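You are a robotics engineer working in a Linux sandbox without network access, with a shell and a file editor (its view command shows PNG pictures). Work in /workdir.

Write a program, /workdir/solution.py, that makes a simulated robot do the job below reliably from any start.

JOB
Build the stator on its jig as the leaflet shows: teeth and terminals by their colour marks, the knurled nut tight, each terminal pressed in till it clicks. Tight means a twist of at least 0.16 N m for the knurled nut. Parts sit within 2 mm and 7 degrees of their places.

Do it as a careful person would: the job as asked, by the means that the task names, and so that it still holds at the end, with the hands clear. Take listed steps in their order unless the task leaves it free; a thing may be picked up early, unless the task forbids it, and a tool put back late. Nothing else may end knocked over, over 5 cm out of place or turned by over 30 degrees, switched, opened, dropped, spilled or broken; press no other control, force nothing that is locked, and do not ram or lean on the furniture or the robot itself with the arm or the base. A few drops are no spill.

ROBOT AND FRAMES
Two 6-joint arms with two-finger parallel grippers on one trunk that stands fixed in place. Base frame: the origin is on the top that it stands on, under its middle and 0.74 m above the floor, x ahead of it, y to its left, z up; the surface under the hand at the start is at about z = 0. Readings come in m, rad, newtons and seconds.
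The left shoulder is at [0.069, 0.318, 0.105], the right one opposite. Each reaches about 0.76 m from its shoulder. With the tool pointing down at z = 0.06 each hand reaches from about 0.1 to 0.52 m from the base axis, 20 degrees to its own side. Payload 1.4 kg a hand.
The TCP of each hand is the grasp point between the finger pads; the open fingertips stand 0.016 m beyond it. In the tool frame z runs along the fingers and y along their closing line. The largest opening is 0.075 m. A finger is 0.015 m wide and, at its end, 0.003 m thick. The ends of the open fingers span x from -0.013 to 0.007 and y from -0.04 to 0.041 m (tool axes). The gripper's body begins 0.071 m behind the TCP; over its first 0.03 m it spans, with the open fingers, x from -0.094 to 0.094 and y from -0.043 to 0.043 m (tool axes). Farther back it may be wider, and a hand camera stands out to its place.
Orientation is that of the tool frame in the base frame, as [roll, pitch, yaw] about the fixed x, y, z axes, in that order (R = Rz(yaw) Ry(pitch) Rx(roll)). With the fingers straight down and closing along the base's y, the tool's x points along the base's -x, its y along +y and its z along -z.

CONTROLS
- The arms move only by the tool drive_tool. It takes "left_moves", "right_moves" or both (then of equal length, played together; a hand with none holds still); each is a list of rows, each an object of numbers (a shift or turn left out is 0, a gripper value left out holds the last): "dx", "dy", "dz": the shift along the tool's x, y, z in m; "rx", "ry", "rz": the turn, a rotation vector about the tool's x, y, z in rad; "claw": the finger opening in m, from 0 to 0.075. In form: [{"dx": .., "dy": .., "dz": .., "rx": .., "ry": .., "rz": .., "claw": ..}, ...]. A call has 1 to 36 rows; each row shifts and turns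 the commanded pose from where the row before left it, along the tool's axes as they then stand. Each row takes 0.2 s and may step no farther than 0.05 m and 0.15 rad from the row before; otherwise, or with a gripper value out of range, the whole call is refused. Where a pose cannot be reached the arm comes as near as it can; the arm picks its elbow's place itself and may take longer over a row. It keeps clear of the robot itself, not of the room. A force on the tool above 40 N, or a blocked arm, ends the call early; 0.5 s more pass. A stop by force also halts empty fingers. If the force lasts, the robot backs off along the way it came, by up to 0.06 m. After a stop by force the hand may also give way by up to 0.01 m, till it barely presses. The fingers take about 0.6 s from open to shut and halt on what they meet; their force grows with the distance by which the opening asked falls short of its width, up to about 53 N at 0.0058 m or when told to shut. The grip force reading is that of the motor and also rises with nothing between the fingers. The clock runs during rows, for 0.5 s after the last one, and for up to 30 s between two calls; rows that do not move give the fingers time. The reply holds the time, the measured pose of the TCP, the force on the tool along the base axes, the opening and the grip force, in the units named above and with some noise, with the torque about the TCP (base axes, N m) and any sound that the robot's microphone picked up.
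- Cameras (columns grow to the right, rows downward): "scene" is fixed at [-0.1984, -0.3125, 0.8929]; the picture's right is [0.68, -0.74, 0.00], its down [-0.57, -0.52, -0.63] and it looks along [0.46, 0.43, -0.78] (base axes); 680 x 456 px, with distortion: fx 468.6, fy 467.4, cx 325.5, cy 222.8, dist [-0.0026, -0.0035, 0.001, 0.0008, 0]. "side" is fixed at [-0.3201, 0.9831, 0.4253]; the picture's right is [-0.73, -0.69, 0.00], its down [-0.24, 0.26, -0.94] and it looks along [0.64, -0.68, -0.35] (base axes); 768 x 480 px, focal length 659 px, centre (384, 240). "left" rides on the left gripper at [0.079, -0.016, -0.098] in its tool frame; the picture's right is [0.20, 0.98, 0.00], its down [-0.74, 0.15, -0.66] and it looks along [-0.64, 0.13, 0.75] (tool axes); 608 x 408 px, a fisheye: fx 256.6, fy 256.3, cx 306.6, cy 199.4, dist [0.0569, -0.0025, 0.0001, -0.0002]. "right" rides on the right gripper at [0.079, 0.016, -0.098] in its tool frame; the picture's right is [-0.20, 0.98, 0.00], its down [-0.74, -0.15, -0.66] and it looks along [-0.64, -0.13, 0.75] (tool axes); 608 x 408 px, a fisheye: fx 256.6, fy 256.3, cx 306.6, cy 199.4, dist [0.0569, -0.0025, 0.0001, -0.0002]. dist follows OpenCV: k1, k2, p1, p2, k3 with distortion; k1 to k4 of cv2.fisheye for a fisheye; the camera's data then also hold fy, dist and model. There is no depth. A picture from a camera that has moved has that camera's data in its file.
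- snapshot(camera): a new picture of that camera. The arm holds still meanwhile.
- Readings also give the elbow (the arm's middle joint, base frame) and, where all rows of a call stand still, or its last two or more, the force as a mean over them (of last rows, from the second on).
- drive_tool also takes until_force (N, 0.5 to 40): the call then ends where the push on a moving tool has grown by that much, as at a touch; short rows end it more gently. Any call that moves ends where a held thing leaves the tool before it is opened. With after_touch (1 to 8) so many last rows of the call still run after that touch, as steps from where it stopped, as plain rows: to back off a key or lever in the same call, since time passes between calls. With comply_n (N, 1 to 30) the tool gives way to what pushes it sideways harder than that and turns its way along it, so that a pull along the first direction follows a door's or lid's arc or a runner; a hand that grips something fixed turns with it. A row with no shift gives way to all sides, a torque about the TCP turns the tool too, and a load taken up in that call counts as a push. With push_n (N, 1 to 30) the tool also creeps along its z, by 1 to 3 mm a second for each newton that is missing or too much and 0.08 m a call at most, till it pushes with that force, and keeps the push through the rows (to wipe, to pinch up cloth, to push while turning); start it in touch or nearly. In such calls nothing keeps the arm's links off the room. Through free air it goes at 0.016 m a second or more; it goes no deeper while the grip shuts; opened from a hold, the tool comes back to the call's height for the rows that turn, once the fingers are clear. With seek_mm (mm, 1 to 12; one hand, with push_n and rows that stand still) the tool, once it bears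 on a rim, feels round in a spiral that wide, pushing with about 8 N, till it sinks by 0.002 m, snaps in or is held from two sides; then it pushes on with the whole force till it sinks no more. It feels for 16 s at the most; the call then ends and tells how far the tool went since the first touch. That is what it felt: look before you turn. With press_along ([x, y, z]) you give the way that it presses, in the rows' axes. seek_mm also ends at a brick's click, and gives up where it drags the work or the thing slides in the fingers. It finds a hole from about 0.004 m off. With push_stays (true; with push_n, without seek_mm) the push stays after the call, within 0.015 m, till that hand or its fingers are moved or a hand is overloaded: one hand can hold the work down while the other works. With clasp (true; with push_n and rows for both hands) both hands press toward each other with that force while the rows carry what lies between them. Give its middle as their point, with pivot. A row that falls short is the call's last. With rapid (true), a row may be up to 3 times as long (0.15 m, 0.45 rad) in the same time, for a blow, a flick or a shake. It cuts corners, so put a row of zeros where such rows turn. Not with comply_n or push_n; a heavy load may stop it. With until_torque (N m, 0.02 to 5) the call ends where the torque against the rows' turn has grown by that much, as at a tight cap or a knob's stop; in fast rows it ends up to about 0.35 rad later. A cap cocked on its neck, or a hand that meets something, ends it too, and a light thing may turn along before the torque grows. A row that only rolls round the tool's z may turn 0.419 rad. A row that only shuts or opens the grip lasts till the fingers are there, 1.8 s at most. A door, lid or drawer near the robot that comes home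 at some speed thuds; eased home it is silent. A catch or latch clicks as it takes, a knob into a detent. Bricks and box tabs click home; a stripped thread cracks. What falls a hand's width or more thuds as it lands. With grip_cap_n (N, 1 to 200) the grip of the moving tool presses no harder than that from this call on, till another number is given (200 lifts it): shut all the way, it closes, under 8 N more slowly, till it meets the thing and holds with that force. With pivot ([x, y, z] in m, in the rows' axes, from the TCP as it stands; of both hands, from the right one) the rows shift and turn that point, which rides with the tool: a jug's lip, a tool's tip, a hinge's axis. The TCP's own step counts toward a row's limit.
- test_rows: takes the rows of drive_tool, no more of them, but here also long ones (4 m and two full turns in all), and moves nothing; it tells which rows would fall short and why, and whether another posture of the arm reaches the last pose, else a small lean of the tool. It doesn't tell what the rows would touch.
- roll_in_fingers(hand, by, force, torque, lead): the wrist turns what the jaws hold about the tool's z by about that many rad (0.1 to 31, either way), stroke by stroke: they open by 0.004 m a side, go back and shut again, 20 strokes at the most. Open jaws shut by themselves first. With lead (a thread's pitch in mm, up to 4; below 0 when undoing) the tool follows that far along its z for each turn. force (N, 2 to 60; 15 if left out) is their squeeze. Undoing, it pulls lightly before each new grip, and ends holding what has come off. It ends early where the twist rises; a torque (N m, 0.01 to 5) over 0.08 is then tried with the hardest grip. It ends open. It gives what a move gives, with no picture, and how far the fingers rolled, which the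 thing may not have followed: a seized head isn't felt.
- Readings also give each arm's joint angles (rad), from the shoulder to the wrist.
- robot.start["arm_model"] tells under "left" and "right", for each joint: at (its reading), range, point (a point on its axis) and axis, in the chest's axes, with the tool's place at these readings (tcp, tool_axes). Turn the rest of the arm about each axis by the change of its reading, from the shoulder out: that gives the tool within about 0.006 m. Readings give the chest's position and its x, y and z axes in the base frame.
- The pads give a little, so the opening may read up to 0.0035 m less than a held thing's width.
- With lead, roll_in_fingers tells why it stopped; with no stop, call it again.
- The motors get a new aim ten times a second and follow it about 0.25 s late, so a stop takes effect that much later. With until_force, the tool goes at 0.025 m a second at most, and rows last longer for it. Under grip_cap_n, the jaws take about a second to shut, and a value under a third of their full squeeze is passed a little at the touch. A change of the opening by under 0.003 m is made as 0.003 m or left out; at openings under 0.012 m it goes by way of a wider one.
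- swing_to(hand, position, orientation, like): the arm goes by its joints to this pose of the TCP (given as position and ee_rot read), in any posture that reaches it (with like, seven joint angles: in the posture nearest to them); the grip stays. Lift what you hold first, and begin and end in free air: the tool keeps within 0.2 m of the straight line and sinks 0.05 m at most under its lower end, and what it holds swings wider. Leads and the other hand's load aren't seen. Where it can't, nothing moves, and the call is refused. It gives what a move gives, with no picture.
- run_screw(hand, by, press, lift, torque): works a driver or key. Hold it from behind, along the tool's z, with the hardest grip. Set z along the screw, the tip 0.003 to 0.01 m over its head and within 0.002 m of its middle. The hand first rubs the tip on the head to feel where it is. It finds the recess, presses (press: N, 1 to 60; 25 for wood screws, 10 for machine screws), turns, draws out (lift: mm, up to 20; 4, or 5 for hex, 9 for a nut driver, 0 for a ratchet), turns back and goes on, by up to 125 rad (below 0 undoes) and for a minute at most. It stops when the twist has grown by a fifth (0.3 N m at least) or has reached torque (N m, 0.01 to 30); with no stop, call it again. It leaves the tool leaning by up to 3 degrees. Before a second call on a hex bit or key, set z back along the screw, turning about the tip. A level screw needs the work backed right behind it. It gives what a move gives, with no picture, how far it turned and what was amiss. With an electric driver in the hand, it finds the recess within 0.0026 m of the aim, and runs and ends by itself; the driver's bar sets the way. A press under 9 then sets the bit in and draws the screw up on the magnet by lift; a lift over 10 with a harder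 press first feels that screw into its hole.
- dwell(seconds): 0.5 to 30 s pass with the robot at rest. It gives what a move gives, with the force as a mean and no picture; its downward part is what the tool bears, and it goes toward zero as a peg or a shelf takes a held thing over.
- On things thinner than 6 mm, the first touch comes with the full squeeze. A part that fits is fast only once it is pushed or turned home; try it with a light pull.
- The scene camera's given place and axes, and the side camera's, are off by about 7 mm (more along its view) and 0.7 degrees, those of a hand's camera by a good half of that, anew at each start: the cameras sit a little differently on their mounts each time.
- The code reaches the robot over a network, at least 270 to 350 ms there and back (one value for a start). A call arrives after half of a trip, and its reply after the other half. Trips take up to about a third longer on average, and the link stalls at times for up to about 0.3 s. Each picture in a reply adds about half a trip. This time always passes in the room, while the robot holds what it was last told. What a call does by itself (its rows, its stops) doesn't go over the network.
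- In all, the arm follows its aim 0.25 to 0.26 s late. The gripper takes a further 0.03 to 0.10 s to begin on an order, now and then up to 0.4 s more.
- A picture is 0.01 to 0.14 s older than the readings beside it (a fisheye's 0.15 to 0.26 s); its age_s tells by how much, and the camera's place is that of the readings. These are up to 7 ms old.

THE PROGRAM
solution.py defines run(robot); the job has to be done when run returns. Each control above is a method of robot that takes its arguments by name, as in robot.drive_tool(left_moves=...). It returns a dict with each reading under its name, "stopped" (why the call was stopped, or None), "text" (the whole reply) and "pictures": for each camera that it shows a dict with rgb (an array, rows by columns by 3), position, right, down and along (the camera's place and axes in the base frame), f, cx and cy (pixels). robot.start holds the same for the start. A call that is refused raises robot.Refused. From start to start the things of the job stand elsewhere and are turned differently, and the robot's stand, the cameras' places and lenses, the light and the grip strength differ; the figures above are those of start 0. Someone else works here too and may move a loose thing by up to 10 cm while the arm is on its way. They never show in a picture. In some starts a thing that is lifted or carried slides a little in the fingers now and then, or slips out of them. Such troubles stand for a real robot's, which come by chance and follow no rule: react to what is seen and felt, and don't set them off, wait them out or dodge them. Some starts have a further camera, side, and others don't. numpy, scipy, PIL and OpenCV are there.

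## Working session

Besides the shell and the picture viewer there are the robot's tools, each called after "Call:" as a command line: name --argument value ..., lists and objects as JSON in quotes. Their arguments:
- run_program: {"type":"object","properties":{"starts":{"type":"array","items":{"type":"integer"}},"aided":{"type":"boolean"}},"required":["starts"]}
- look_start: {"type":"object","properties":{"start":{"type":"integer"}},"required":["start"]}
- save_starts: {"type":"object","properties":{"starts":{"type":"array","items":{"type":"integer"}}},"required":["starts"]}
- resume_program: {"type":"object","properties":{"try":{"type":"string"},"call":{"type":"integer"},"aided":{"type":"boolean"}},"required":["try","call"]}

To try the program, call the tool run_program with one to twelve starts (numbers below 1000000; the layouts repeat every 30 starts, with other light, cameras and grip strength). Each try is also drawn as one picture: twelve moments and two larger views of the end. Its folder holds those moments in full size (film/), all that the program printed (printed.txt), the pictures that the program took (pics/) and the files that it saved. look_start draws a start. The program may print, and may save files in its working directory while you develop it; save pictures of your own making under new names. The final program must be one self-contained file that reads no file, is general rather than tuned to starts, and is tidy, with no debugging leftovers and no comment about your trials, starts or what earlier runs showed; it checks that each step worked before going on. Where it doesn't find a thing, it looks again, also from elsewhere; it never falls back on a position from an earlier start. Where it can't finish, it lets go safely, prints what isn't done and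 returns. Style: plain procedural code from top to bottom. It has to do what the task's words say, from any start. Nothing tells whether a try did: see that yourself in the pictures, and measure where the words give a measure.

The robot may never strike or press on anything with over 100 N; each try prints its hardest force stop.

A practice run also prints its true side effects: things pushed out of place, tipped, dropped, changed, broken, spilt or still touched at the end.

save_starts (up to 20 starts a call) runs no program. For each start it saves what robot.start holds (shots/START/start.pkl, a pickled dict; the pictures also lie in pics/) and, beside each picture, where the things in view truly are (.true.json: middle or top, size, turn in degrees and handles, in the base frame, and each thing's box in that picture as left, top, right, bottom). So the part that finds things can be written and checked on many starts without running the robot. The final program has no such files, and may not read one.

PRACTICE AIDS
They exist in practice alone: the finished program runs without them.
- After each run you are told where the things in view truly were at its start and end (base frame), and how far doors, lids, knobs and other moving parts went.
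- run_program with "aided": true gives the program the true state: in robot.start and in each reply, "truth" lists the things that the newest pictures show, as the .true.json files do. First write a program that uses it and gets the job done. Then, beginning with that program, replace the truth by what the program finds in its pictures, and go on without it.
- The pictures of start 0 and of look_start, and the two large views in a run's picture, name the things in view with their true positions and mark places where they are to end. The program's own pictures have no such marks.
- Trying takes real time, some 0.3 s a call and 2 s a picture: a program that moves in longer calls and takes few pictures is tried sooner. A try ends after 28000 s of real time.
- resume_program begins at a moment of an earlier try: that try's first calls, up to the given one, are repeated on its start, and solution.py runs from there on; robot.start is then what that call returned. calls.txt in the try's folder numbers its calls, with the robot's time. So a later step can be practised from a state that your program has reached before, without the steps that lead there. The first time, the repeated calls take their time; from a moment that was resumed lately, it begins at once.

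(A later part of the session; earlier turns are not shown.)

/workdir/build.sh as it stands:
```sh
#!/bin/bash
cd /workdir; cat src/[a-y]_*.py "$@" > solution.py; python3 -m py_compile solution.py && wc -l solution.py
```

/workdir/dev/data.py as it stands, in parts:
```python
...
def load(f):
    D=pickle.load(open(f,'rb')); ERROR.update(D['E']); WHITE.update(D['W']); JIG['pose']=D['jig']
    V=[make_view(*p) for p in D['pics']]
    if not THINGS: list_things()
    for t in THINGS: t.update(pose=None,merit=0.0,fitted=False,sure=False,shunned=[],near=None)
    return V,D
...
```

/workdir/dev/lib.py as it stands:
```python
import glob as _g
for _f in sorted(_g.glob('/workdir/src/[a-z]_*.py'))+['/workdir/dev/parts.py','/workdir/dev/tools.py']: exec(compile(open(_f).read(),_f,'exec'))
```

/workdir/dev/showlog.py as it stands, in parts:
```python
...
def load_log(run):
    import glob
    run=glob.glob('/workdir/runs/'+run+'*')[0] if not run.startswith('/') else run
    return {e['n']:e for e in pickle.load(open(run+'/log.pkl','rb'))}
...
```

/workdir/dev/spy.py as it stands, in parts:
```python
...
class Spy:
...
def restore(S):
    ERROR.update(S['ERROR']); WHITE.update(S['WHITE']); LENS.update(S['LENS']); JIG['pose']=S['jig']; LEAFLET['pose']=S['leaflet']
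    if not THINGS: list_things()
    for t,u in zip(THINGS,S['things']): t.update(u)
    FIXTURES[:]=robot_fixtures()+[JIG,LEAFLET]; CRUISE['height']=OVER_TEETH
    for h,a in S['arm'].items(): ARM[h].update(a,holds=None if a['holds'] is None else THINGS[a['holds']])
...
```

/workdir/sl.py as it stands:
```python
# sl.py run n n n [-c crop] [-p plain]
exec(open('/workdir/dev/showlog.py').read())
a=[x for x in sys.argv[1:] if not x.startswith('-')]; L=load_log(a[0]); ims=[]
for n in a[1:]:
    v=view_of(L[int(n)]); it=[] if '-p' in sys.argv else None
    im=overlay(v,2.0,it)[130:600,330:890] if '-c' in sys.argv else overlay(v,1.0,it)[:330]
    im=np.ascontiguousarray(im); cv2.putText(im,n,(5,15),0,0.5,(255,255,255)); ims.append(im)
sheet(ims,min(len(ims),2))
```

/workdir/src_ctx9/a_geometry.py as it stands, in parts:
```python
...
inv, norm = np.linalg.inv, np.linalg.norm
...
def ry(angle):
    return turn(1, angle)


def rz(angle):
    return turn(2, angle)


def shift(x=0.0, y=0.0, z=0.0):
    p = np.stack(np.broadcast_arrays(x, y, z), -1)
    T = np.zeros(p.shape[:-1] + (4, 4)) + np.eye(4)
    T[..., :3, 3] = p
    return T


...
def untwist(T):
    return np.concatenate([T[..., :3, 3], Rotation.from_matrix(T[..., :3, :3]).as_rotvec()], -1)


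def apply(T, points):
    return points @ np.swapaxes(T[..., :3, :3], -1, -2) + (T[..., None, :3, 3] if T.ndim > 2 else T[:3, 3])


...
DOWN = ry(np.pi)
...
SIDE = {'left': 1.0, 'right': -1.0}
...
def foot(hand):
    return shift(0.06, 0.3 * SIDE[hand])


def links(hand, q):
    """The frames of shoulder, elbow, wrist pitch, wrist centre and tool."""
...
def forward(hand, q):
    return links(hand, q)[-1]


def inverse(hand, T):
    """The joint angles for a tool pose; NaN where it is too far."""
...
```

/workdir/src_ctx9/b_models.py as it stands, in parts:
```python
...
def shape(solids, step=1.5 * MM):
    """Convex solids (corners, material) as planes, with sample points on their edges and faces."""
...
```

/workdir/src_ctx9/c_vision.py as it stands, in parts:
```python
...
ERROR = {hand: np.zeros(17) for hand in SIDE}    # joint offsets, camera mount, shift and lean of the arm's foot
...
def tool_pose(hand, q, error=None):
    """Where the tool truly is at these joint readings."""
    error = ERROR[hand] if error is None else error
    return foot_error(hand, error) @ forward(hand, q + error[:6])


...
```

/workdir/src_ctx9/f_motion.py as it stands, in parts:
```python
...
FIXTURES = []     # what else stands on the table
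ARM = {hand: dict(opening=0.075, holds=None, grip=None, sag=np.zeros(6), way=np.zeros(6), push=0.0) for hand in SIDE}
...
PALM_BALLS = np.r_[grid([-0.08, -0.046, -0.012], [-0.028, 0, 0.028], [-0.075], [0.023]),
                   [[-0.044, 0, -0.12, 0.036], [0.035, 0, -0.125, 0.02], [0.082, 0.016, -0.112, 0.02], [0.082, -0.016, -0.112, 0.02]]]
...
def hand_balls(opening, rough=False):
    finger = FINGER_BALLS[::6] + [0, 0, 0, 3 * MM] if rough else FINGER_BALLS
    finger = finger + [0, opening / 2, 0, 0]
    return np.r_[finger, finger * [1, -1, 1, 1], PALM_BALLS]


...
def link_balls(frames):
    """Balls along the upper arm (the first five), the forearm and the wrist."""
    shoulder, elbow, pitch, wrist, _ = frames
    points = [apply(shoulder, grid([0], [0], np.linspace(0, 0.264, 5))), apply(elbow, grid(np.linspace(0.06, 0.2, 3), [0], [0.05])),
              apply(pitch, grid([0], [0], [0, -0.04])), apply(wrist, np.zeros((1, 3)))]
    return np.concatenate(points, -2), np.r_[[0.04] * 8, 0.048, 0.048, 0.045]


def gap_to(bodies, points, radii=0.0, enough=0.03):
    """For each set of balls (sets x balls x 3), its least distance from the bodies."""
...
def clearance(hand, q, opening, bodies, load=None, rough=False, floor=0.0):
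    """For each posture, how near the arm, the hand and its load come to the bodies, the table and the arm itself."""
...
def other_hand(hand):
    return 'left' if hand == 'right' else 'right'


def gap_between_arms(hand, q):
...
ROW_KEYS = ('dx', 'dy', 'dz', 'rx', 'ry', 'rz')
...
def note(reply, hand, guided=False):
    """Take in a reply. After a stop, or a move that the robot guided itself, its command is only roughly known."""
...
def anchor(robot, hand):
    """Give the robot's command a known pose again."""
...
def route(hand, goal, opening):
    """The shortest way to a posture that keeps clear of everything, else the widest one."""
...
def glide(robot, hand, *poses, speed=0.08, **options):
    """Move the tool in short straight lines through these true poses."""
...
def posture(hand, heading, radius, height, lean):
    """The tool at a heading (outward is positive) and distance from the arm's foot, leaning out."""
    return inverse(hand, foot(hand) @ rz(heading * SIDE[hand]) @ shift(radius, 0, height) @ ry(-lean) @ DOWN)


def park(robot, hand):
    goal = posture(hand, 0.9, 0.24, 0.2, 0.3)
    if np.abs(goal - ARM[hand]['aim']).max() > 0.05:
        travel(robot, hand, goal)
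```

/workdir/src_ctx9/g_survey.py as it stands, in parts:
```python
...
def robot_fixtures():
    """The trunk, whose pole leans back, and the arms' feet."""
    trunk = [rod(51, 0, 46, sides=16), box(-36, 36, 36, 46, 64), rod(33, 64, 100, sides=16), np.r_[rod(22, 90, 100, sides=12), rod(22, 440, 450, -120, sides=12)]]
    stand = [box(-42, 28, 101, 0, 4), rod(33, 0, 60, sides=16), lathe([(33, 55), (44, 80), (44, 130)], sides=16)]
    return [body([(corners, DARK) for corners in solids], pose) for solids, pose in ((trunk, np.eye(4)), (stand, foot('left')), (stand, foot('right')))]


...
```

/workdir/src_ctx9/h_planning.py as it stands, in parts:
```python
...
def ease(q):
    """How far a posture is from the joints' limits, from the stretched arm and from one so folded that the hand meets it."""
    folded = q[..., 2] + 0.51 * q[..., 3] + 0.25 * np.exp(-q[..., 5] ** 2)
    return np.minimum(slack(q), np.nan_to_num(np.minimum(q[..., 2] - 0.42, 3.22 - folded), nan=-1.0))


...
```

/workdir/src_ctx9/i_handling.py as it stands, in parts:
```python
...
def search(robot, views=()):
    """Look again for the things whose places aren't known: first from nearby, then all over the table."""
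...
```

```bash
cd /workdir && export OMP_NUM_THREADS=1; python3 sl.py 034_start38 958 961 963 981 1036 1071 -c
```

```text
(no output)
```

View /workdir/v/a.png

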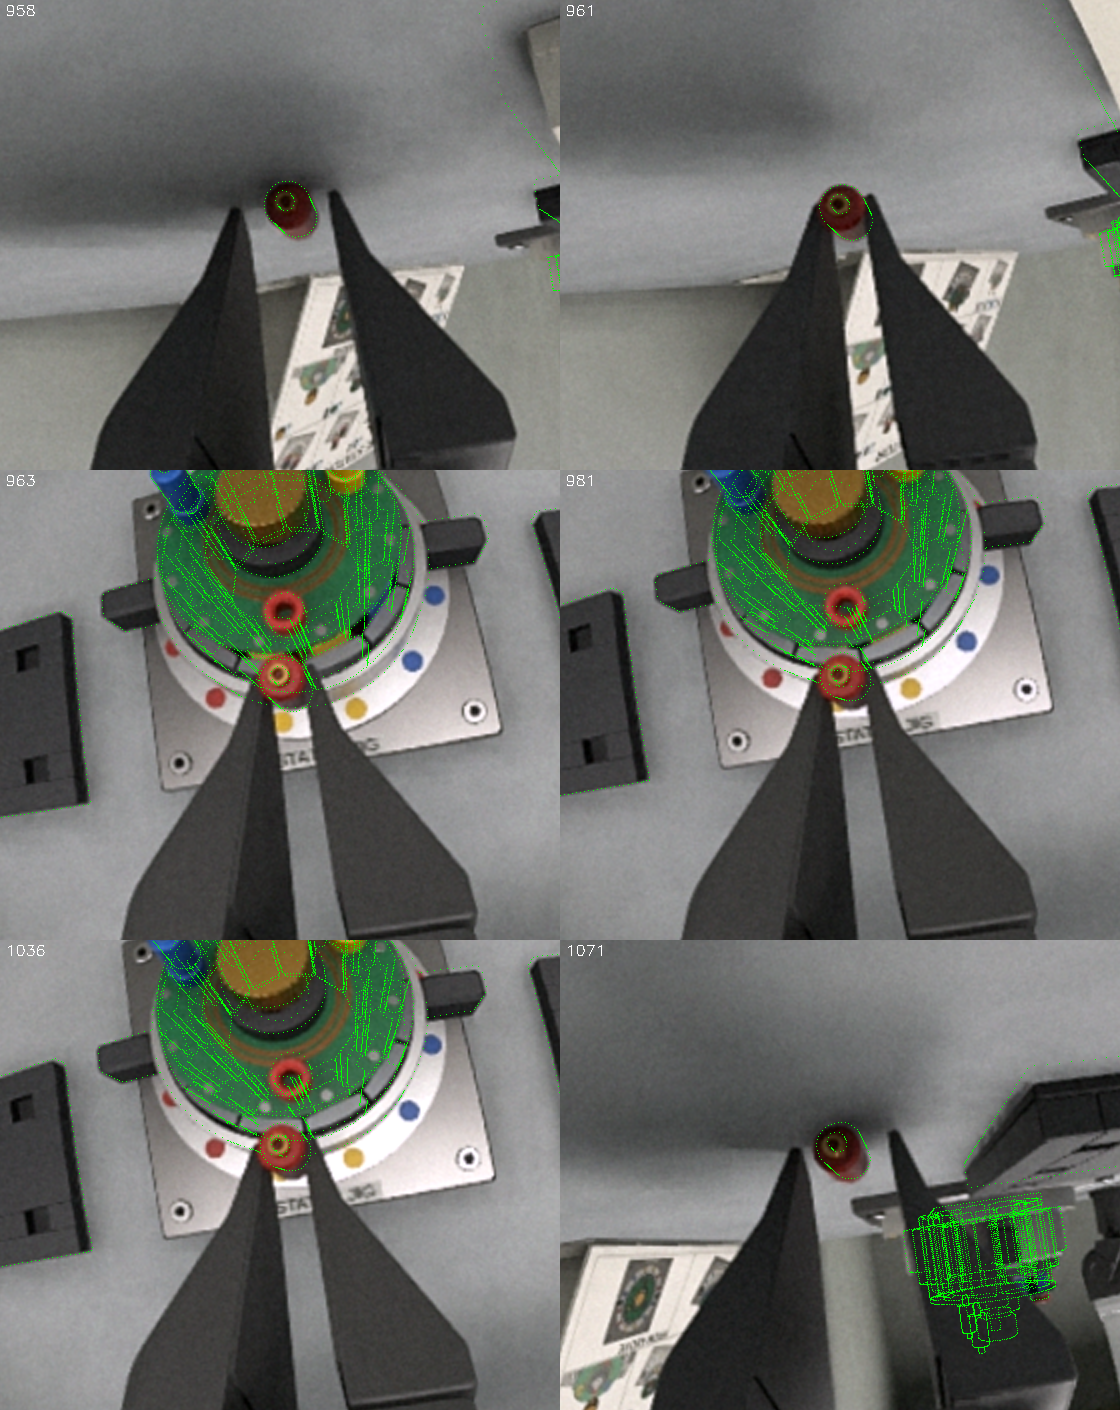

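```bash
cd /workdir && for r in runs/02[3-9]_* runs/03[0-4]_*; do awk -v r=$(basename $r) '/PLAN/{p=$3" "$4" "$5} /\] load [1]/{print r,p,$0}' $r/debug.txt 2>/dev/null | cut -c1-150; done | tail -60
```

```text
024_start2 right blue terminal [657] load 1 [0.34 0.41] [0.95 0.96] (3.1 -0.9 -0.0 | 0.1 -9.8 -0.1)
024_start2 right blue terminal [659] load 1 [0.35 0.44] [0.96 0.97] (3.1 -0.3 0.7 | -1.0 -8.3 -0.1)
024_start2 right blue terminal [678] load 1 [0.23 0.25] [0.63 0.71] (0.5 1.1 2.4 | 0.2 7.7 0.1)
024_start2 right yellow terminal [732] load 1 [0.31 0.39] [0.97 0.98] (-4.0 -0.1 4.0 | 0.1 4.5 -0.1)
024_start2 right yellow terminal [748] load 1 [0.32 0.59] [0.94 0.93] (1.2 0.5 6.9 | -0.4 2.5 0.2)
024_start2 right yellow terminal [750] load 1 [0.19 0.59] [0.95 0.9 ] (5.3 -0.9 7.9 | -0.1 -18.1 -0.2)
024_start2 right yellow terminal [760] load 1 [0.52 0.63] [0.9 0.9] (1.0 0.4 -3.1 | -0.0 -2.2 -0.0)
024_start2 right red terminal [807] load 1 [0.25 0.29] [0.94 0.97] (-0.8 -0.5 2.0 | 0.1 1.4 -0.2)
024_start2 right red terminal [833] load 1 [0.39 0.59] [0.54 0.32] (6.1 0.1 1.3 | 0.4 -13.9 0.0)
028_start2 right blue terminal [664] load 1 [0.5 0.7] [0.92 0.92] (-4.1 -0.1 5.6 | 1.0 4.9 -0.3)
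031_start2 right yellow terminal [681] load 1 [0.49 0.56] [0.97 0.97] (-1.0 -0.0 1.3 | 0.5 -0.7 -0.1)
031_start2 right yellow terminal [700] load 1 [0.62 0.72] [0.92 0.91] (-0.9 -0.8 4.1 | 0.4 -0.4 -0.2)
031_start2 right yellow terminal [702] load 1 [0.44 0.5 ] [0.91 0.91] (3.9 -0.2 1.4 | -0.1 -8.2 0.1)
031_start2 right yellow terminal [804] load 1 [0.58 0.64] [0.89 0.89] (-3.2 0.2 -1.8 | 0.0 6.1 -0.1)
031_start2 right yellow terminal [824] load 1 [0.33 0.48] [0.9 0.9] (4.6 -0.2 4.1 | 0.3 -10.1 0.0)
031_start2 right yellow terminal [931] load 1 [0.36 0.57] [0.9  0.91] (-5.6 -0.1 1.6 | 0.3 10.6 -0.3)
031_start2 right yellow terminal [951] load 1 [0.7  0.75] [0.91 0.91] (-0.2 0.0 1.2 | 1.2 -0.6 -0.3)
032_start7 right blue tooth [383] load 1 [0.52 0.59] [0.95 0.95] (-1.3 -1.8 -2.7 | -0.8 1.1 -1.2)
032_start7 right red terminal [749] load 1 [0.3  0.43] [0.6  0.72] (3.4 0.2 1.4 | 0.8 -6.7 -0.1)
032_start8 right blue tooth [398] load 1 [0.28 0.32] [0.83 0.87] (-4.2 -0.2 -2.2 | -0.9 0.5 -1.9)
032_start8 right blue tooth [400] load 1 [0.27 0.31] [0.88 0.95] (-25.4 -0.8 -2.3 | 0.9 18.6 0.3)
032_start8 left sleeve [0.278 [517] load 1 [0.31 0.4 ] [0.72 0.81] (0.3 -3.1 1.9 | -1.0 -1.9 1.6)
032_start8 right nut [ [605] load 1 [0.28 0.33] [0.83 0.86] (-1.2 0.3 0.8 | 0.1 3.4 -0.1)
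034_start31 left red tooth [123] load 1 [0.22 0.44] [0.86 0.94] (-6.4 0.8 0.6 | -0.1 6.3 -1.2)
034_start31 left red tooth [126] load 1 [0.22 0.4 ] [0.91 0.95] (3.2 0.5 -0.6 | 1.3 -2.7 0.0)
034_start36 right blue tooth [580] load 1 [0.45 0.55] [0.79 0.82] (-0.8 -1.2 -4.8 | -1.5 0.6 -0.9)
034_start36 right blue tooth [1043] load 1 [0.49 0.56] [0.77 0.87] (-1.4 -1.2 -3.1 | -1.2 1.0 -1.2)
034_start36 right blue tooth [1266] load 1 [0.45 0.55] [0.4  0.49] (-0.5 -3.2 -2.5 | -3.5 0.4 -1.2)
034_start38 left blue terminal [820] load 1 [0.52 0.52] [0.63 0.83] (1.3 0.2 -0.3 | 0.8 1.4 -0.2)
034_start38 right red terminal [963] load 1 [0.21 0.46] [0.36 0.61] (4.4 0.2 -0.9 | 0.3 -6.4 0.0)
034_start38 right red terminal [1053] load 1 [0.25 0.42] [0.24 0.61] (-4.0 0.2 -1.0 | 0.0 7.1 -0.1)
034_start38 right red terminal [1099] load 1 [0.29 0.66] [0.69 0.79] (2.1 0.1 1.6 | 0.4 -3.7 0.1)
034_start40 left red terminal [891] load 1 [0.35 0.65] [0.8  0.94] (0.4 0.2 -0.8 | -0.3 0.3 0.1)
```

```bash
cd /workdir && grep -l "would meet" runs/*/debug.txt; grep -h "would meet" runs/03*/debug.txt | sed -E 's/.*(would meet[^;]*);.*/\1/' | sort | uniq -c; head -5 runs/034_start31/calls.txt | cut -c1-300; grep -n "would meet" runs/034_start{31,36,40}/debug.txt | cut -c1-60,150-300
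```

```text
runs/013_start1/debug.txt
runs/024_start2/debug.txt
runs/034_start31/debug.txt
runs/034_start36/debug.txt
runs/034_start38/debug.txt
runs/034_start40/debug.txt
     17 would meet the other arm
     12 would meet the robot's body
1 2.2 s drive_tool
2 4.5 s drive_tool
3 5.6 s swing_to
4 8.3 s drive_tool
5 9.4 s swing_to
runs/034_start31/debug.txt:86:[118]   call drive_tool left {m can': "row 1 (row 1: the arm would meet the robot's body; short by 0.007 m and 0.035 rad)"}
runs/034_start31/debug.txt:88:[119]   call drive_tool left {m can': "row 1 (row 1: the arm would meet the robot's body; short by 0.009 m and 0.052 rad)"}
runs/034_start31/debug.txt:93:[122]   call drive_tool left {rm can': "row 1 (row 1: the arm would meet the robot's body; short by 0.005 m and 0.035 rad)"}
runs/034_start31/debug.txt:338:[381]   call drive_tool left arm can': "row 2 (row 2: the arm would meet the robot's body; short by 0.005 m and 0.0 rad)"}
runs/034_start31/debug.txt:340:[382]   call drive_tool left arm can': "row 1 (row 1: the arm would meet the robot's body; short by 0.006 m and 0.0 rad)"}
runs/034_start31/debug.txt:342:[383]   call drive_tool left arm can': "row 1 (row 1: the arm would meet the robot's body; short by 0.006 m and 0.0 rad)"}
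runs/034_start36/debug.txt:188:[223]   call drive_tool righthe arm can': 'row 27 (row 27: the arm would meet the other arm; short by 0.004 m and 0.017 rad)'}
runs/034_start36/debug.txt:190:[225]   call drive_tool rightthe arm can': 'row 1 (row 1: the arm would meet the other arm; short by 0.009 m and 0.052 rad)'}
runs/034_start36/debug.txt:192:[227]   call drive_tool rightthe arm can': 'row 1 (row 1: the arm would meet the other arm; short by 0.01 m and 0.052 rad)'}
runs/034_start36/debug.txt:195:[228]   call drive_tool rightthe arm can': 'row 1 (row 1: the arm would meet the other arm; short by 0.006 m and 0.0 rad)'}
runs/034_start40/debug.txt:130:[165]   call drive_tool left arm can': "row 2 (row 2: the arm would meet the robot's body; short by 0.007 m and 0.0 rad)"}
runs/034_start40/debug.txt:132:[166]   call drive_tool left rm can': "row 1 (row 1: the arm would meet the robot's body; short by 0.004 m and 0.0 rad)"}
runs/034_start40/debug.txt:134:[167]   call drive_tool left  arm can': "row 1 (row 1: the arm would meet the robot's body; short by 0.003 m and 0.0 rad)"}
runs/034_start40/debug.txt:147:[177]   call drive_tool left arm can': "row 16 (row 16: the arm would meet the robot's body; short by 0.015 m and 0.0 rad)"}
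runs/034_start40/debug.txt:149:[179]   call drive_tool left arm can': "row 1 (row 1: the arm would meet the robot's body; short by 0.009 m and 0.017 rad)"}
runs/034_start40/debug.txt:151:[181]   call drive_tool left arm can': "row 1 (row 1: the arm would meet the robot's body; short by 0.01 m and 0.017 rad)"}
```

```bash
cd /workdir && cat > t69.py <<'E'
exec(open('dev/showlog.py').read())
for run,ns in (('034_start31',(121,384)),('034_start40',(168,)),('034_start36',()),('034_start38',())):
    L=load_log(run); S=pickle.load(open(f'runs/{run}/servo.pkl','rb'))
    restore(list(L.values())[-1]['state'])
    for h in SIDE: ERROR[h]=np.zeros(17)
    F=robot_fixtures()
    for i,s in enumerate(S):
        h,touch,_,aim,sent,q=s[:6]
        if np.array_equal(aim,q) :
            fr=links(h,q[None]); B=hand_balls(0.03); P=apply(fr[-1],B[:,:3]); A,r=link_balls(fr)
            o=other_hand(h); ARM[o]['aim']=posture(o,0.9,0.24,0.2,0.3)
            print(run,i,h,q.round(2),fr[-1][0,:3,3].round(3),'hand:',[round(gap_to([f],P,B[:,3],0.2)[0]*1e3) for f in F],'fore:',[round(gap_to([f],A[:,5:],r[5:],0.2)[0]*1e3) for f in F],'upper/trunk',round(gap_to(F[:1],A[:,:5],r[:5],0.2)[0]*1e3),'arms',round(gap_between_arms(h,q[None])[0]*1e3),'own',round(clearance(h,q[None],0.03,[],floor=-1)[0]*1e3))
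E
export OMP_NUM_THREADS=1; python3 t69.py
```

```text
034_start31 68 left [-1.06 -0.65  2.44  1.06  1.44 -0.62] [0.128 0.432 0.079] hand: [200, 10, 200] fore: [197, 76, 200] upper/trunk 123 arms 380 own 20
034_start31 69 left [-1.06 -0.65  2.44  1.06  1.44 -0.62] [0.128 0.432 0.079] hand: [200, 10, 200] fore: [197, 76, 200] upper/trunk 123 arms 380 own 20
034_start31 70 left [-1.07 -0.65  2.44  1.06  1.43 -0.62] [0.129 0.431 0.079] hand: [200, 9, 200] fore: [197, 76, 200] upper/trunk 123 arms 380 own 20
034_start31 238 left [-0.78 -0.49  2.38  1.39  1.8   1.11] [0.126 0.365 0.077] hand: [200, 17, 200] fore: [200, 68, 200] upper/trunk 167 arms 428 own 21
034_start31 239 left [-0.78 -0.49  2.38  1.39  1.8   1.11] [0.126 0.365 0.077] hand: [200, 17, 200] fore: [200, 68, 200] upper/trunk 167 arms 428 own 21
034_start31 240 left [-0.78 -0.49  2.38  1.39  1.8   1.11] [0.126 0.365 0.077] hand: [200, 17, 200] fore: [200, 68, 200] upper/trunk 167 arms 428 own 21
034_start40 97 left [-1.41 -0.53  2.64  0.34  1.34 -0.32] [0.124 0.54  0.046] hand: [200, 52, 200] fore: [200, 60, 200] upper/trunk 151 arms 388 own 30
034_start40 98 left [-1.41 -0.53  2.64  0.34  1.34 -0.32] [0.124 0.54  0.046] hand: [200, 52, 200] fore: [200, 60, 200] upper/trunk 151 arms 388 own 30
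034_start40 99 left [-1.41 -0.53  2.64  0.34  1.34 -0.32] [0.124 0.54  0.046] hand: [200, 52, 200] fore: [200, 60, 200] upper/trunk 151 arms 388 own 30
034_start40 103 left [-1.48 -0.72  2.7   0.3   1.23 -0.32] [0.123 0.54  0.074] hand: [200, 50, 200] fore: [185, 56, 200] upper/trunk 122 arms 348 own 30
034_start40 104 left [-1.49 -0.72  2.71  0.3   1.23 -0.33] [0.123 0.541 0.074] hand: [200, 51, 200] fore: [185, 55, 200] upper/trunk 122 arms 349 own 30
034_start40 105 left [-1.48 -0.72  2.71  0.3   1.23 -0.32] [0.124 0.541 0.073] hand: [200, 51, 200] fore: [186, 55, 200] upper/trunk 122 arms 349 own 30
034_start36 144 right [ 1.48  0.78  0.8   1.41  1.36 -0.87] [0.1   0.158 0.104] hand: [81, 40, 200] fore: [98, 101, 182] upper/trunk 105 arms 14 own 30
034_start36 145 right [ 1.48  0.78  0.79  1.42  1.36 -0.88] [0.101 0.157 0.107] hand: [82, 41, 200] fore: [98, 104, 182] upper/trunk 105 arms 16 own 30
034_start36 146 right [ 1.48  0.78  0.78  1.43  1.36 -0.88] [0.102 0.157 0.109] hand: [84, 43, 200] fore: [99, 106, 182] upper/trunk 105 arms 17 own 30
034_start36 147 right [ 1.48  0.78  0.76  1.45  1.36 -0.88] [0.1   0.156 0.112] hand: [83, 42, 200] fore: [98, 109, 181] upper/trunk 105 arms 15 own 30
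034_start38 500 left [1.35 0.67 1.24 0.4  1.47 0.11] [ 0.166 -0.273  0.092] hand: [85, 200, 31] fore: [127, 171, 73] upper/trunk 120 arms 2 own 30
034_start38 501 left [1.37 0.74 1.21 0.37 1.47 0.12] [ 0.158 -0.285  0.072] hand: [92, 200, 20] fore: [111, 184, 60] upper/trunk 111 arms -8 own 30
034_start38 502 left [1.37 0.74 1.21 0.37 1.47 0.12] [ 0.159 -0.286  0.072] hand: [92, 200, 20] fore: [111, 184, 60] upper/trunk 111 arms -7 own 30
034_start38 503 left [1.37 0.74 1.21 0.37 1.47 0.12] [ 0.159 -0.286  0.072] hand: [92, 200, 20] fore: [111, 184, 60] upper/trunk 111 arms -7 own 30
034_start38 504 left [1.37 0.74 1.21 0.37 1.47 0.12] [ 0.159 -0.286  0.072] hand: [92, 200, 20] fore: [111, 184, 60] upper/trunk 111 arms -8 own 30
034_start38 505 left [1.37 0.74 1.21 0.37 1.47 0.12] [ 0.159 -0.286  0.072] hand: [92, 200, 20] fore: [111, 184, 60] upper/trunk 111 arms -8 own 30
034_start38 506 left [1.37 0.74 1.21 0.37 1.47 0.12] [ 0.159 -0.286  0.072] hand: [92, 200, 20] fore: [111, 184, 60] upper/trunk 111 arms -8 own 30
034_start38 507 left [1.37 0.74 1.21 0.37 1.47 0.12] [ 0.159 -0.286  0.072] hand: [92, 200, 20] fore: [111, 184, 60] upper/trunk 111 arms -8 own 30
034_start38 508 left [1.37 0.74 1.21 0.37 1.47 0.12] [ 0.158 -0.286  0.072] hand: [92, 200, 20] fore: [111, 184, 60] upper/trunk 111 arms -8 own 30
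034_start38 509 left [1.37 0.79 1.13 0.41 1.48 0.12] [ 0.158 -0.293  0.064] hand: [99, 200, 16] fore: [119, 194, 52] upper/trunk 104 arms -10 own 30
034_start38 510 left [1.37 0.79 1.13 0.41 1.48 0.12] [ 0.158 -0.293  0.065] hand: [99, 200, 16] fore: [119, 193, 52] upper/trunk 104 arms -10 own 30
034_start38 511 left [1.37 0.79 1.13 0.41 1.48 0.12] [ 0.158 -0.293  0.065] hand: [99, 200, 16] fore: [119, 193, 52] upper/trunk 104 arms -10 own 30
034_start38 512 left [1.37 0.79 1.14 0.41 1.48 0.12] [ 0.157 -0.291  0.062] hand: [97, 200, 16] fore: [119, 193, 52] upper/trunk 104 arms -11 own 30
```

```bash
cd /workdir && cat > dev/e18.py <<'E'
def run(robot):
    robot=Spy(robot)
    FIXTURES[:] = robot_fixtures()
    for hand in SIDE: note(robot.start, hand, guided=True)
    for hand in SIDE: glide(robot, hand, tool_pose(hand, posture(hand, -ARM[hand]['aim'][0], 0.24, 0.19, 0.2)), speed=0.15, opening=0.03)
    for hand in SIDE: park(robot,hand)
    rng=np.random.default_rng(0); out=[]
    for hand in SIDE:
        anchor(robot,hand); cur=forward(hand,ARM[hand]['sent']); n=0
        while n<350:
            base=[foot(hand),foot(hand),foot(other_hand(hand)),np.eye(4)][rng.integers(4)]
            a=rng.uniform(-1.7,1.7); r=rng.uniform(0.06,0.27)
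            T=base@shift(r*np.cos(a),r*np.sin(a),rng.uniform(0.012,0.06))@rz(rng.uniform(0,6.3))@ry(rng.uniform(-0.9,0.9))@DOWN
            q=inverse(hand,T)
            if ease(q)<0.03: continue
            g=min(clearance(hand,q[None],0.03,[],floor=-0.004)[0],0.03)
            if g<0: continue
            fr=links(hand,q[None]); B=hand_balls(0.03,True); g=gap_to(FIXTURES,apply(fr[-1],B[:,:3]),B[:,3],0.2)[0]
            if g<-0.005 or g>0.09 and rng.random()<0.8: continue
            path,m=route(hand,q,0.03)
            P=forward(hand,path[np.linspace(0,len(path)-1,12).astype(int)]); P[0]=cur
            rows=[dict(zip(ROW_KEYS,map(float,s))) for s in untwist(inv(P[:-1])@P[1:])]
            try: r=robot.r.test_rows(**{hand+'_moves':rows})
            except robot.Refused as e: r=dict(text='REFUSED '+str(e))
            out.append((hand,q,path[np.linspace(0,len(path)-1,12).astype(int)],r['text'])); n+=1
            if n<4: print(r)
    pickle.dump(out,open('probe.pkl','wb'))
E
./build.sh dev/spy.py dev/e18.py
```

```text
2189 solution.py
```

Call:
run_program --starts '[0]'

```text
start 0: the program ran to its end; ended at 278 s after 708 calls; force stops 0; side effects: none; picture: runs/037_start0/film.png
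truly, at the start (base frame, m): red wound tooth middle [0.349, 0.102, 0.031], turned -34.0 degrees; red wound tooth middle [0.156, 0.506, 0.031], turned -48.0 degrees; yellow wound tooth middle [0.073, 0.072, 0.031], turned -67.0 degrees; yellow wound tooth middle [0.341, 0.345, 0.031], turned 34.0 degrees; blue wound tooth middle [0.482, 0.086, 0.031], turned 68.0 degrees; blue wound tooth middle [0.455, 0.284, 0.031], turned 31.0 degrees; red wound tooth middle [0.454, 0.381, 0.031], turned 131.0 degrees; red wound tooth middle [0.522, -0.056, 0.031], turned -151.0 degrees; yellow wound tooth middle [0.169, 0.434, 0.031], turned -169.0 degrees; yellow wound tooth middle [0.328, 0.014, 0.031], turned 7.0 degrees; blue wound tooth middle [0.461, 0.336, 0.031], turned -91.0 degrees; blue wound tooth middle [0.411, 0.129, 0.031], turned -113.0 degrees; stator sleeve middle [0.381, 0.62, 0.015], turned 32.0 degrees; centring mandrel middle [0.448, 0.461, 0.041], turned -89.0 degrees; connection board middle [0.417, -0.02, 0.008], turned -85.0 degrees; knurled nut middle [0.341, -0.177, 0.01], turned -69.0 degrees
truly, at the end (base frame, m): red wound tooth middle [0.349, 0.102, 0.031], turned -34.0 degrees; red wound tooth middle [0.156, 0.506, 0.031], turned -48.0 degrees; yellow wound tooth middle [0.073, 0.072, 0.031], turned -67.0 degrees; yellow wound tooth middle [0.341, 0.345, 0.031], turned 34.0 degrees; blue wound tooth middle [0.482, 0.086, 0.031], turned 68.0 degrees; blue wound tooth middle [0.455, 0.284, 0.031], turned 31.0 degrees; red wound tooth middle [0.454, 0.381, 0.031], turned 131.0 degrees; red wound tooth middle [0.522, -0.056, 0.031], turned -151.0 degrees; yellow wound tooth middle [0.169, 0.434, 0.031], turned -169.0 degrees; yellow wound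 tooth middle [0.328, 0.014, 0.031], turned 7.0 degrees; blue wound tooth middle [0.461, 0.336, 0.031], turned -91.0 degrees; blue wound tooth middle [0.411, 0.129, 0.031], turned -113.0 degrees; stator sleeve middle [0.381, 0.62, 0.015], turned 32.0 degrees; centring mandrel middle [0.448, 0.461, 0.041], turned -89.0 degrees; connection board middle [0.417, -0.02, 0.008], turned -85.0 degrees; knurled nut middle [0.341, -0.177, 0.01], turned -69.0 degrees
{'stopped': None, 'text': 'every row is in reach', 'every row is in reach': '', 'pictures': {}}
{'stopped': None, 'text': 'every row is in reach', 'every row is in reach': '', 'pictures': {}}
{'stopped': None, 'text': 'every row is in reach', 'every row is in reach': '', 'pictures': {}}
{'stopped': None, 'text': 'every row is in reach', 'every row is in reach': '', 'pictures': {}}
{'stopped': None, 'text': 'every row is in reach', 'every row is in reach': '', 'pictures': {}}
{'stopped': None, 'text': 'every row is in reach', 'every row is in reach': '', 'pictures': {}}
```

```bash
cd /workdir && cat > t70.py <<'E'
exec(open('dev/showlog.py').read())
import re,collections
D=pickle.load(open('runs/037_start0/probe.pkl','rb'))
F=robot_fixtures()
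print(collections.Counter(re.sub(r'[\d.]+','#',d[3])[:90] for d in D).most_common(12))
rows=[]
for h,q,path,text in D:
    fr=links(h,q[None]); B=hand_balls(0.03); P=apply(fr[-1],B[:,:3]); A,r=link_balls(fr)
    o=other_hand(h); ARM[o]['aim']=posture(o,0.9,0.24,0.2,0.3)
    own,oth=(1,2) if h=='left' else (2,1)
    g=[gap_to([F[i]],P,B[:,3],0.2)[0]*1e3 for i in (0,own,oth)]+[gap_to([F[i]],A[:,5:],r[5:],0.2)[0]*1e3 for i in (0,own,oth)]+[gap_between_arms(h,q[None])[0]*1e3]
    last=re.search(r'row 11: ([^;]*); short by ([\d.]+)',text)
    rows.append((h,q,fr[-1][0,:3,3],np.array(g),last.group(1)[-14:]+' '+last.group(2) if last else ('way' if 'every' not in text else '')))
pickle.dump(rows,open('v/probe_rows.pkl','wb'))
bad=[r for r in rows if r[4] and r[4]!='way']
print(len(rows),len(bad),sum(r[4]=='way' for r in rows))
for r in sorted(bad,key=lambda r:(r[4][:10],-r[3][:3].min())):
    if r[3][:3].min()>12: print(r[0],r[1].round(1),r[2].round(3),r[3].round().astype(int),r[4])
E
export OMP_NUM_THREADS=1; python3 t70.py | cut -c1-900 | head -120
```

```text
[('every row is in reach', 623), ("right hand would fall short: row # (row #: the arm would meet the robot's body; short by #", 30), ("left hand would fall short: row # (row #: the arm would meet the robot's body; short by # ", 24), ("left hand would fall short: row #, # (row #: the arm would meet the robot's body; short by", 6), ('right hand would fall short: row # (row #: the arm would meet the other arm; short by # m ', 5), ("left hand would fall short: row #, #, # (row #: the arm would meet the robot's body; short", 4), ('left hand would fall short: row # (row #: the arm would meet the other arm; short by # m a', 3), ("right hand would fall short: row #, # (row #: the arm would meet the robot's body; short b", 3), ("left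 hand would fall short: row #, #, #, # (row #: the arm would meet the robot's body; sh", 1), ("right hand would fall short: row #, #, #, # (row #: the arm would meet 
700 62 15
left [ 1.6  0.9  1.   1.3  1.9 -1.3] [ 0.154 -0.146  0.037] [ 69 200  34  60 200  36  32]  the other arm 0.007
right [ 1.5  1.   1.   1.1  2.2 -1.6] [0.229 0.187 0.035] [101 200  21  75 200  26  30]  the other arm 0.024
left [ 1.8  0.9  0.9  1.5  1.7 -0.9] [ 0.018 -0.129  0.039] [ 42 200  41  -4 200  81  69] e robot's body 0.007
right [-1.7  0.3  2.2  1.4  1.4  0.2] [ 0.089 -0.41   0.059] [200  40 200 200 103 200 549] e robot's body 0.019
left [ 1.5 -0.6  2.5  1.2  1.3 -1.5] [0.063 0.168 0.057] [ 72  36 200 104  53 200 354] e robot's body 0.012
right [-1.7 -0.4  2.6  1.   1.1  1.5] [ 0.149 -0.451  0.042] [200  34 200 200  53 200 416] e robot's body 0.004
right [-1.  -0.3  2.4  1.2  1.7 -0.7] [ 0.08  -0.417  0.058] [200  34 200 200  74 200 442] e robot's body 0.013
right [ 1.9  0.7  1.1  1.3  1.6 -1.1] [-0.01   0.117  0.042] [ 32 200  53 -20 188 117 104] e robot's body 0.022
left [1.5 0.7 1.2 1.  1.1 1.9] [ 0.007 -0.198  0.058] [ 72 200  28  78 186  68  25] e robot's body 0.013
right [1.3 0.9 1.  1.3 0.9 1.4] [0.06  0.171 0.046] [ 76 200  27 115 200  96  51] e robot's body 0.013
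right [1.9 0.6 1.5 0.9 2.2 1.3] [-0.01   0.139  0.025] [ 27 200  38 -27 167 134  84] e robot's body 0.027
right [ 1.8  0.7  1.4  0.8  2.2 -1.8] [0.063 0.194 0.044] [ 44 200  26 -28 187  95  37] e robot's body 0.047
right [ 1.4  0.9  0.8  1.5  0.9 -1.8] [0.076 0.17  0.045] [ 81 200  25  93 200  61  26] e robot's body 0.008
right [ 1.7  0.8  1.3  1.   2.1 -1.8] [0.129 0.189 0.038] [ 63 200  24  31 197  63  29] e robot's body 0.023
right [ 1.4  0.3  2.2  1.3  1.6 -0. ] [ 0.086 -0.204  0.042] [ 33  23 200  34  94 173 239] e robot's body 0.037
right [-1.8 -0.4  2.6  1.   1.2  1.4] [ 0.129 -0.441  0.031] [200  23 200 200  46 200 411] e robot's body 0.009
left [-1.4  0.4  2.1  1.4  1.6 -0.1] [0.06  0.422 0.041] [200  22 200 200 113 200 549] e robot's body 0.01
left [ 1.7 -0.3  2.7  0.8  2.3 -1.5] [0.181 0.139 0.044] [ 56  22 200  56  65 200 341] e robot's body 0.006
right [ 1.8  0.1  2.3  1.2  1.9 -0.4] [ 0.1   -0.182  0.041] [ 22  21 200  -5 105 198 259] e robot's body 0.024
left [ 1.4 -0.   2.3  1.2  1.6 -0.1] [0.092 0.181 0.052] [ 20  32 200  51 117 200 264] e robot's body 0.015
left [ 1.8  1.   0.8  1.4  1.8 -1.2] [ 0.043 -0.164  0.039] [ 67 200  19   4 200  63  47] e robot's body 0.011
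left [ 2.   0.8  1.2  1.4  1.9 -1. ] [-0.006 -0.095  0.043] [ 19 200  65 -40 199 131 135] e robot's body 0.054
left [ 1.1 -0.5  2.6  1.1  1.3 -1.6] [0.129 0.186 0.02 ] [ 74  18 200 102  45 200 368] e robot's body 0.005
right [ 1.7  0.9  1.1  1.2  1.9 -1.3] [0.119 0.149 0.013] [ 63 200  17  36 200  47  43] e robot's body 0.026
left [ 1.7  0.6  1.6  0.6  2.3 -1.9] [ 0.117 -0.18   0.044] [ 38 200  17   0 171  86  54] e robot's body 0.012
left [-1.2 -0.4  2.5  0.6  1.5 -0.2] [0.134 0.478 0.016] [200  17 200 200  81 200 431] e robot's body 0.012
right [ 1.5 -0.4  2.6  0.9  1.8 -1.3] [ 0.145 -0.174  0.015] [ 60  16 200  70  60 200 350] e robot's body 0.011
left [-1.1 -0.2  2.4  1.1  1.6 -0.4] [0.11  0.431 0.046] [200  15 200 200 104 200 464] e robot's body 0.004
left [ 2.   1.   1.1  1.   2.4 -1.6] [-0.012 -0.205  0.032] [ 71 200  14 -41 198 116  55] e robot's body 0.111
right [ 1.8 -0.4  2.6  1.1  2.2  1.8] [ 0.102 -0.163  0.014] [ 76  14 200  77  49 200 354] e robot's body 0.021
right [1.6 0.5 1.6 0.2 1.9 0.3] [0.103 0.221 0.06 ] [ 34 200  13  60 177  74  -5] e robot's body 0.019
```

```bash
cd /workdir && cat > t71.py <<'E'
exec(open('dev/showlog.py').read())
rows=[r for r in pickle.load(open('v/probe_rows.pkl','rb')) if r[4]!='way']
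rows+=[('left',np.array(q),None,None,"body 0.005") for q in ([-1.06,-0.65,2.44,1.06,1.44,-0.62],[-0.78,-0.49,2.38,1.39,1.8,1.11],[-1.41,-0.53,2.64,0.34,1.34,-0.32],[-1.48,-0.72,2.7,0.3,1.23,-0.32])]
rows+=[('right',np.array([1.48,0.78,0.8,1.41,1.36,-0.87]),None,None,'arm 0.005'),('left',np.array([1.35,0.67,1.24,0.4,1.47,0.11]),None,None,'arm 0.004')]
bad=np.array([bool(r[4]) for r in rows]); short=np.array([float(r[4].split()[-1]) if r[4] else 0 for r in rows])
B=hand_balls(0.03,True); nf=len(B)-len(PALM_BALLS)
PP=[];AA=[];AR=[]
for h,q,*_ in rows:
    fr=links(h,q[None]); P=apply(fr[-1],B[:,:3])[0]; A,r=link_balls(fr); o=other_hand(h); ARM[o]['aim']=posture(o,0.9,0.24,0.2,0.3)
    PP.append(np.r_[P,A[0,5:]]*[1,SIDE[h],1]); AR.append(gap_between_arms(h,q[None])[0])
PP=np.array(PP); R=np.r_[B[:,3],r[5:]]; AR=np.array(AR)
def sdbox(P,lo,hi):
    d=np.maximum(lo-P,P-hi); return norm(np.maximum(d,0),axis=-1)+np.minimum(d.max(-1),0)
Q=PP.copy(); Q[...,1]=np.abs(Q[...,1])
isf=np.arange(len(R))<nf
def gaps(x):
    x1,hy,z1,extra,rs,rt,ar=x
    g=sdbox(Q,np.array([0.018,0.3-hy,-0.01]),np.array([x1,0.3+hy,z1]))-R-extra*~isf
    s=np.maximum(norm(Q[...,:2]-[0.06,0.3],axis=-1)-rs,Q[...,2]-0.13)-R
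    t=np.maximum(norm(Q[...,:2],axis=-1)-rt,Q[...,2]-0.1)-R
    return np.minimum(np.min([g,s,t],0).min(1),AR-ar)
from scipy.optimize import differential_evolution as de
def loss(x):
    g=gaps(x); return (2*bad*np.tanh(np.maximum(g+0.003,0)/0.01)+~bad*np.tanh(np.maximum(0.003-g,0)/0.01)).sum()
res=de(loss,[(0.07,0.14),(0.08,0.17),(0.0,0.07),(0,0.05),(0.02,0.07),(0.03,0.08),(-0.02,0.05)],seed=1,maxiter=40,popsize=10)
g=gaps(res.x); print(res.x,res.fun,'bad missed',(bad&(g>0)).sum(),'of',bad.sum(),'ok refused',(~bad&(g<0)).sum(),'of',(~bad).sum())
print((g[bad]*1e3).round(),(g[-6:]*1e3).round())
E
export OMP_NUM_THREADS=1; time python3 t71.py
```

```text
[0.0782 0.1073 0.066  0.     0.0628 0.0328 0.0177] 40.95790581233459 bad missed 15 of 68 ok refused 22 of 623
[-34. -27.  -0.  -4. -12.  -4. -21.   2.  15. -25.  -3.  27.  15.  -1.  -6. -35. -30.  -1.   5.   2.  -9.  -3. -22. -18.  -8.  -2.  28. -16.   1.  -9. -22.  -7.  -6.  -4.  -3. -14.  -4. -12. -28.
 -20. -22. -17. -16.  44.   0. -17.  20. -28. -14.  -3.  35. -14.   7. -27. -28. -22.   6.  -4.  -4. -21. -33. -16.   8.  -2.  -6.  -5.  -3. -15.] [  8.  -2.  -6.  -5.  -3. -15.]
real	0m35.696s
user	0m30.132s
sys	0m5.433s
```

```bash
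cd /workdir && cat >> t71.py <<'E'
def gaps(x):
    x0,hy,z0,r0,extra,rs,rt,ar,e2=x
    ex=extra*~isf; ex[-6:]=e2
    g=norm(Q-np.stack([np.full(Q.shape[:2],x0),np.clip(Q[...,1],0.3-hy,0.3+hy),np.full(Q.shape[:2],z0)],-1),axis=-1)-r0-R-ex
    s=np.maximum(norm(Q[...,:2]-[0.06,0.3],axis=-1)-rs,Q[...,2]-0.13)-R-ex
    t=np.maximum(norm(Q[...,:2],axis=-1)-rt,Q[...,2]-0.1)-R-ex
    return np.minimum(np.min([g,s,t],0).min(1),AR-ar)
res=de(loss,[(0.0,0.09),(0.0,0.15),(-0.03,0.07),(0.01,0.09),(-0.02,0.04),(0.02,0.07),(0.0,0.08),(-0.02,0.05),(-0.04,0.03)],seed=1,maxiter=60,popsize=10)
g=gaps(res.x); print(res.x,res.fun,'bad missed',(bad&(g>0)).sum(),'of',bad.sum(),'ok refused',(~bad&(g<0)).sum(),'of',(~bad).sum())
print((g[bad]*1e3).round(),(g[-6:]*1e3).round())
for r,gg in zip(rows,g):
    if r[4] and gg>0.004 or not r[4] and gg<-0.004: print(r[0],r[1].round(1),r[2],r[4],round(gg*1e3))
E
sed -i 's/^res=de(loss,\[(0.07,0.14).*$/res=type("R",(),dict(x=np.array([0.0782,0.1073,0.066,0,0.0628,0.0328,0.0177]),fun=0))/' t71.py; export OMP_NUM_THREADS=1; time python3 t71.py
```

```text
[0.0782 0.1073 0.066  0.     0.0628 0.0328 0.0177] 0 bad missed 15 of 68 ok refused 22 of 623
[-34. -27.  -0.  -4. -12.  -4. -21.   2.  15. -25.  -3.  27.  15.  -1.  -6. -35. -30.  -1.   5.   2.  -9.  -3. -21. -18.  -8.  -2.  28. -16.   1.  -9. -22.  -7.  -6.  -4.  -3. -14.  -4. -12. -28.
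 -20. -22. -17. -16.  44.   0. -17.  19. -28. -14.  -3.  35. -14.   7. -27. -28. -22.   6.  -4.  -4. -21. -33. -16.   8.  -2.  -6.  -5.  -3. -15.] [  8.  -2.  -6.  -5.  -3. -15.]
[ 0.061   0.0622  0.0471  0.0499 -0.0047  0.0483  0.0379  0.0068 -0.0328] 36.343795706890546 bad missed 14 of 68 ok refused 18 of 623
[-45. -30.  -3.  -3. -14.  -6. -14.   0.  15. -41.  -2.  22.  20.  -5.  -6. -40. -38.  -1.  17.   7. -16.  -3. -12. -23. -12.  -9.  33. -35.   1. -20. -27.  -5.  -7. -15.  -5. -18.  -7.  -7. -39.
  -9. -13. -18. -25.  39.  -3.  -5.  14. -44.  -3.  -3.  44. -13.  -5. -26. -35. -30.   5.  -4. -10. -16. -52. -18.  13.  -3.  -3.  -3.   8.  -4.] [13. -3. -3. -3.  8. -4.]
left [1.5 0.1 2.1 0.9 1.6 0.7] [0.0564 0.0545 0.031 ]  -5
left [ 0.8 -0.6  2.6  0.8  2.   0.9] [0.2084 0.2188 0.0325]  -10
left [ 1.5  0.8  1.1  1.1  1.5 -0.2] [ 0.116  -0.1445  0.0163]  -9
left [ 1.8  0.6  1.6  0.8  2.2 -1.7] [ 0.0738 -0.1469  0.0161] e robot's body 0.025 15
left [ 2.   0.8  1.2  1.4  1.9 -1. ] [-0.0058 -0.0954  0.043 ] e robot's body 0.054 22
left [-1.1 -0.2  2.4  1.1  1.6 -0.4] [0.1099 0.4306 0.046 ] e robot's body 0.004 20
left [1.5 0.6 1.4 0.5 1.8 0.2] [ 0.1262 -0.2283  0.0593]  -16
left [ 2.   1.   1.1  1.   2.4 -1.6] [-0.0117 -0.2053  0.0317] e robot's body 0.111 17
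left [ 1.  -0.4  2.4  1.   1.5 -0.4] [0.1501 0.1904 0.0457] e robot's body 0.023 7
left [ 1.8  0.9  0.9  1.5  1.7 -0.9] [ 0.0177 -0.129   0.0395] e robot's body 0.007 33
right [ 1.9  0.7  1.1  1.3  1.6 -1.1] [-0.0096  0.1169  0.0422] e robot's body 0.022 39
right [1.2 0.1 2.3 0.9 1.2 1.4] [ 0.0547 -0.0467  0.0343] e robot's body 0.023 14
right [1.9 0.6 1.5 0.9 2.2 1.3] [-0.0099  0.1385  0.0255] e robot's body 0.027 44
right [1.2 1.1 0.7 1.3 1.2 1.9] [0.1453 0.2522 0.031 ]  -9
right [ 1.8  0.5  1.6  1.1  1.5 -1.7] [-0.011   0.0913  0.0242] e robot's body 0.006 5
right [ 1.4 -0.5  2.6  0.4  1.4 -0.2] [ 0.0898 -0.0775  0.0321]  -15
left [-1.1 -0.6  2.4  1.1  1.4 -0.6] None body 0.005 13
right [ 1.5  0.8  0.8  1.4  1.4 -0.9] None arm 0.005 8
real	0m36.419s
user	0m29.697s
sys	0m6.566s
```

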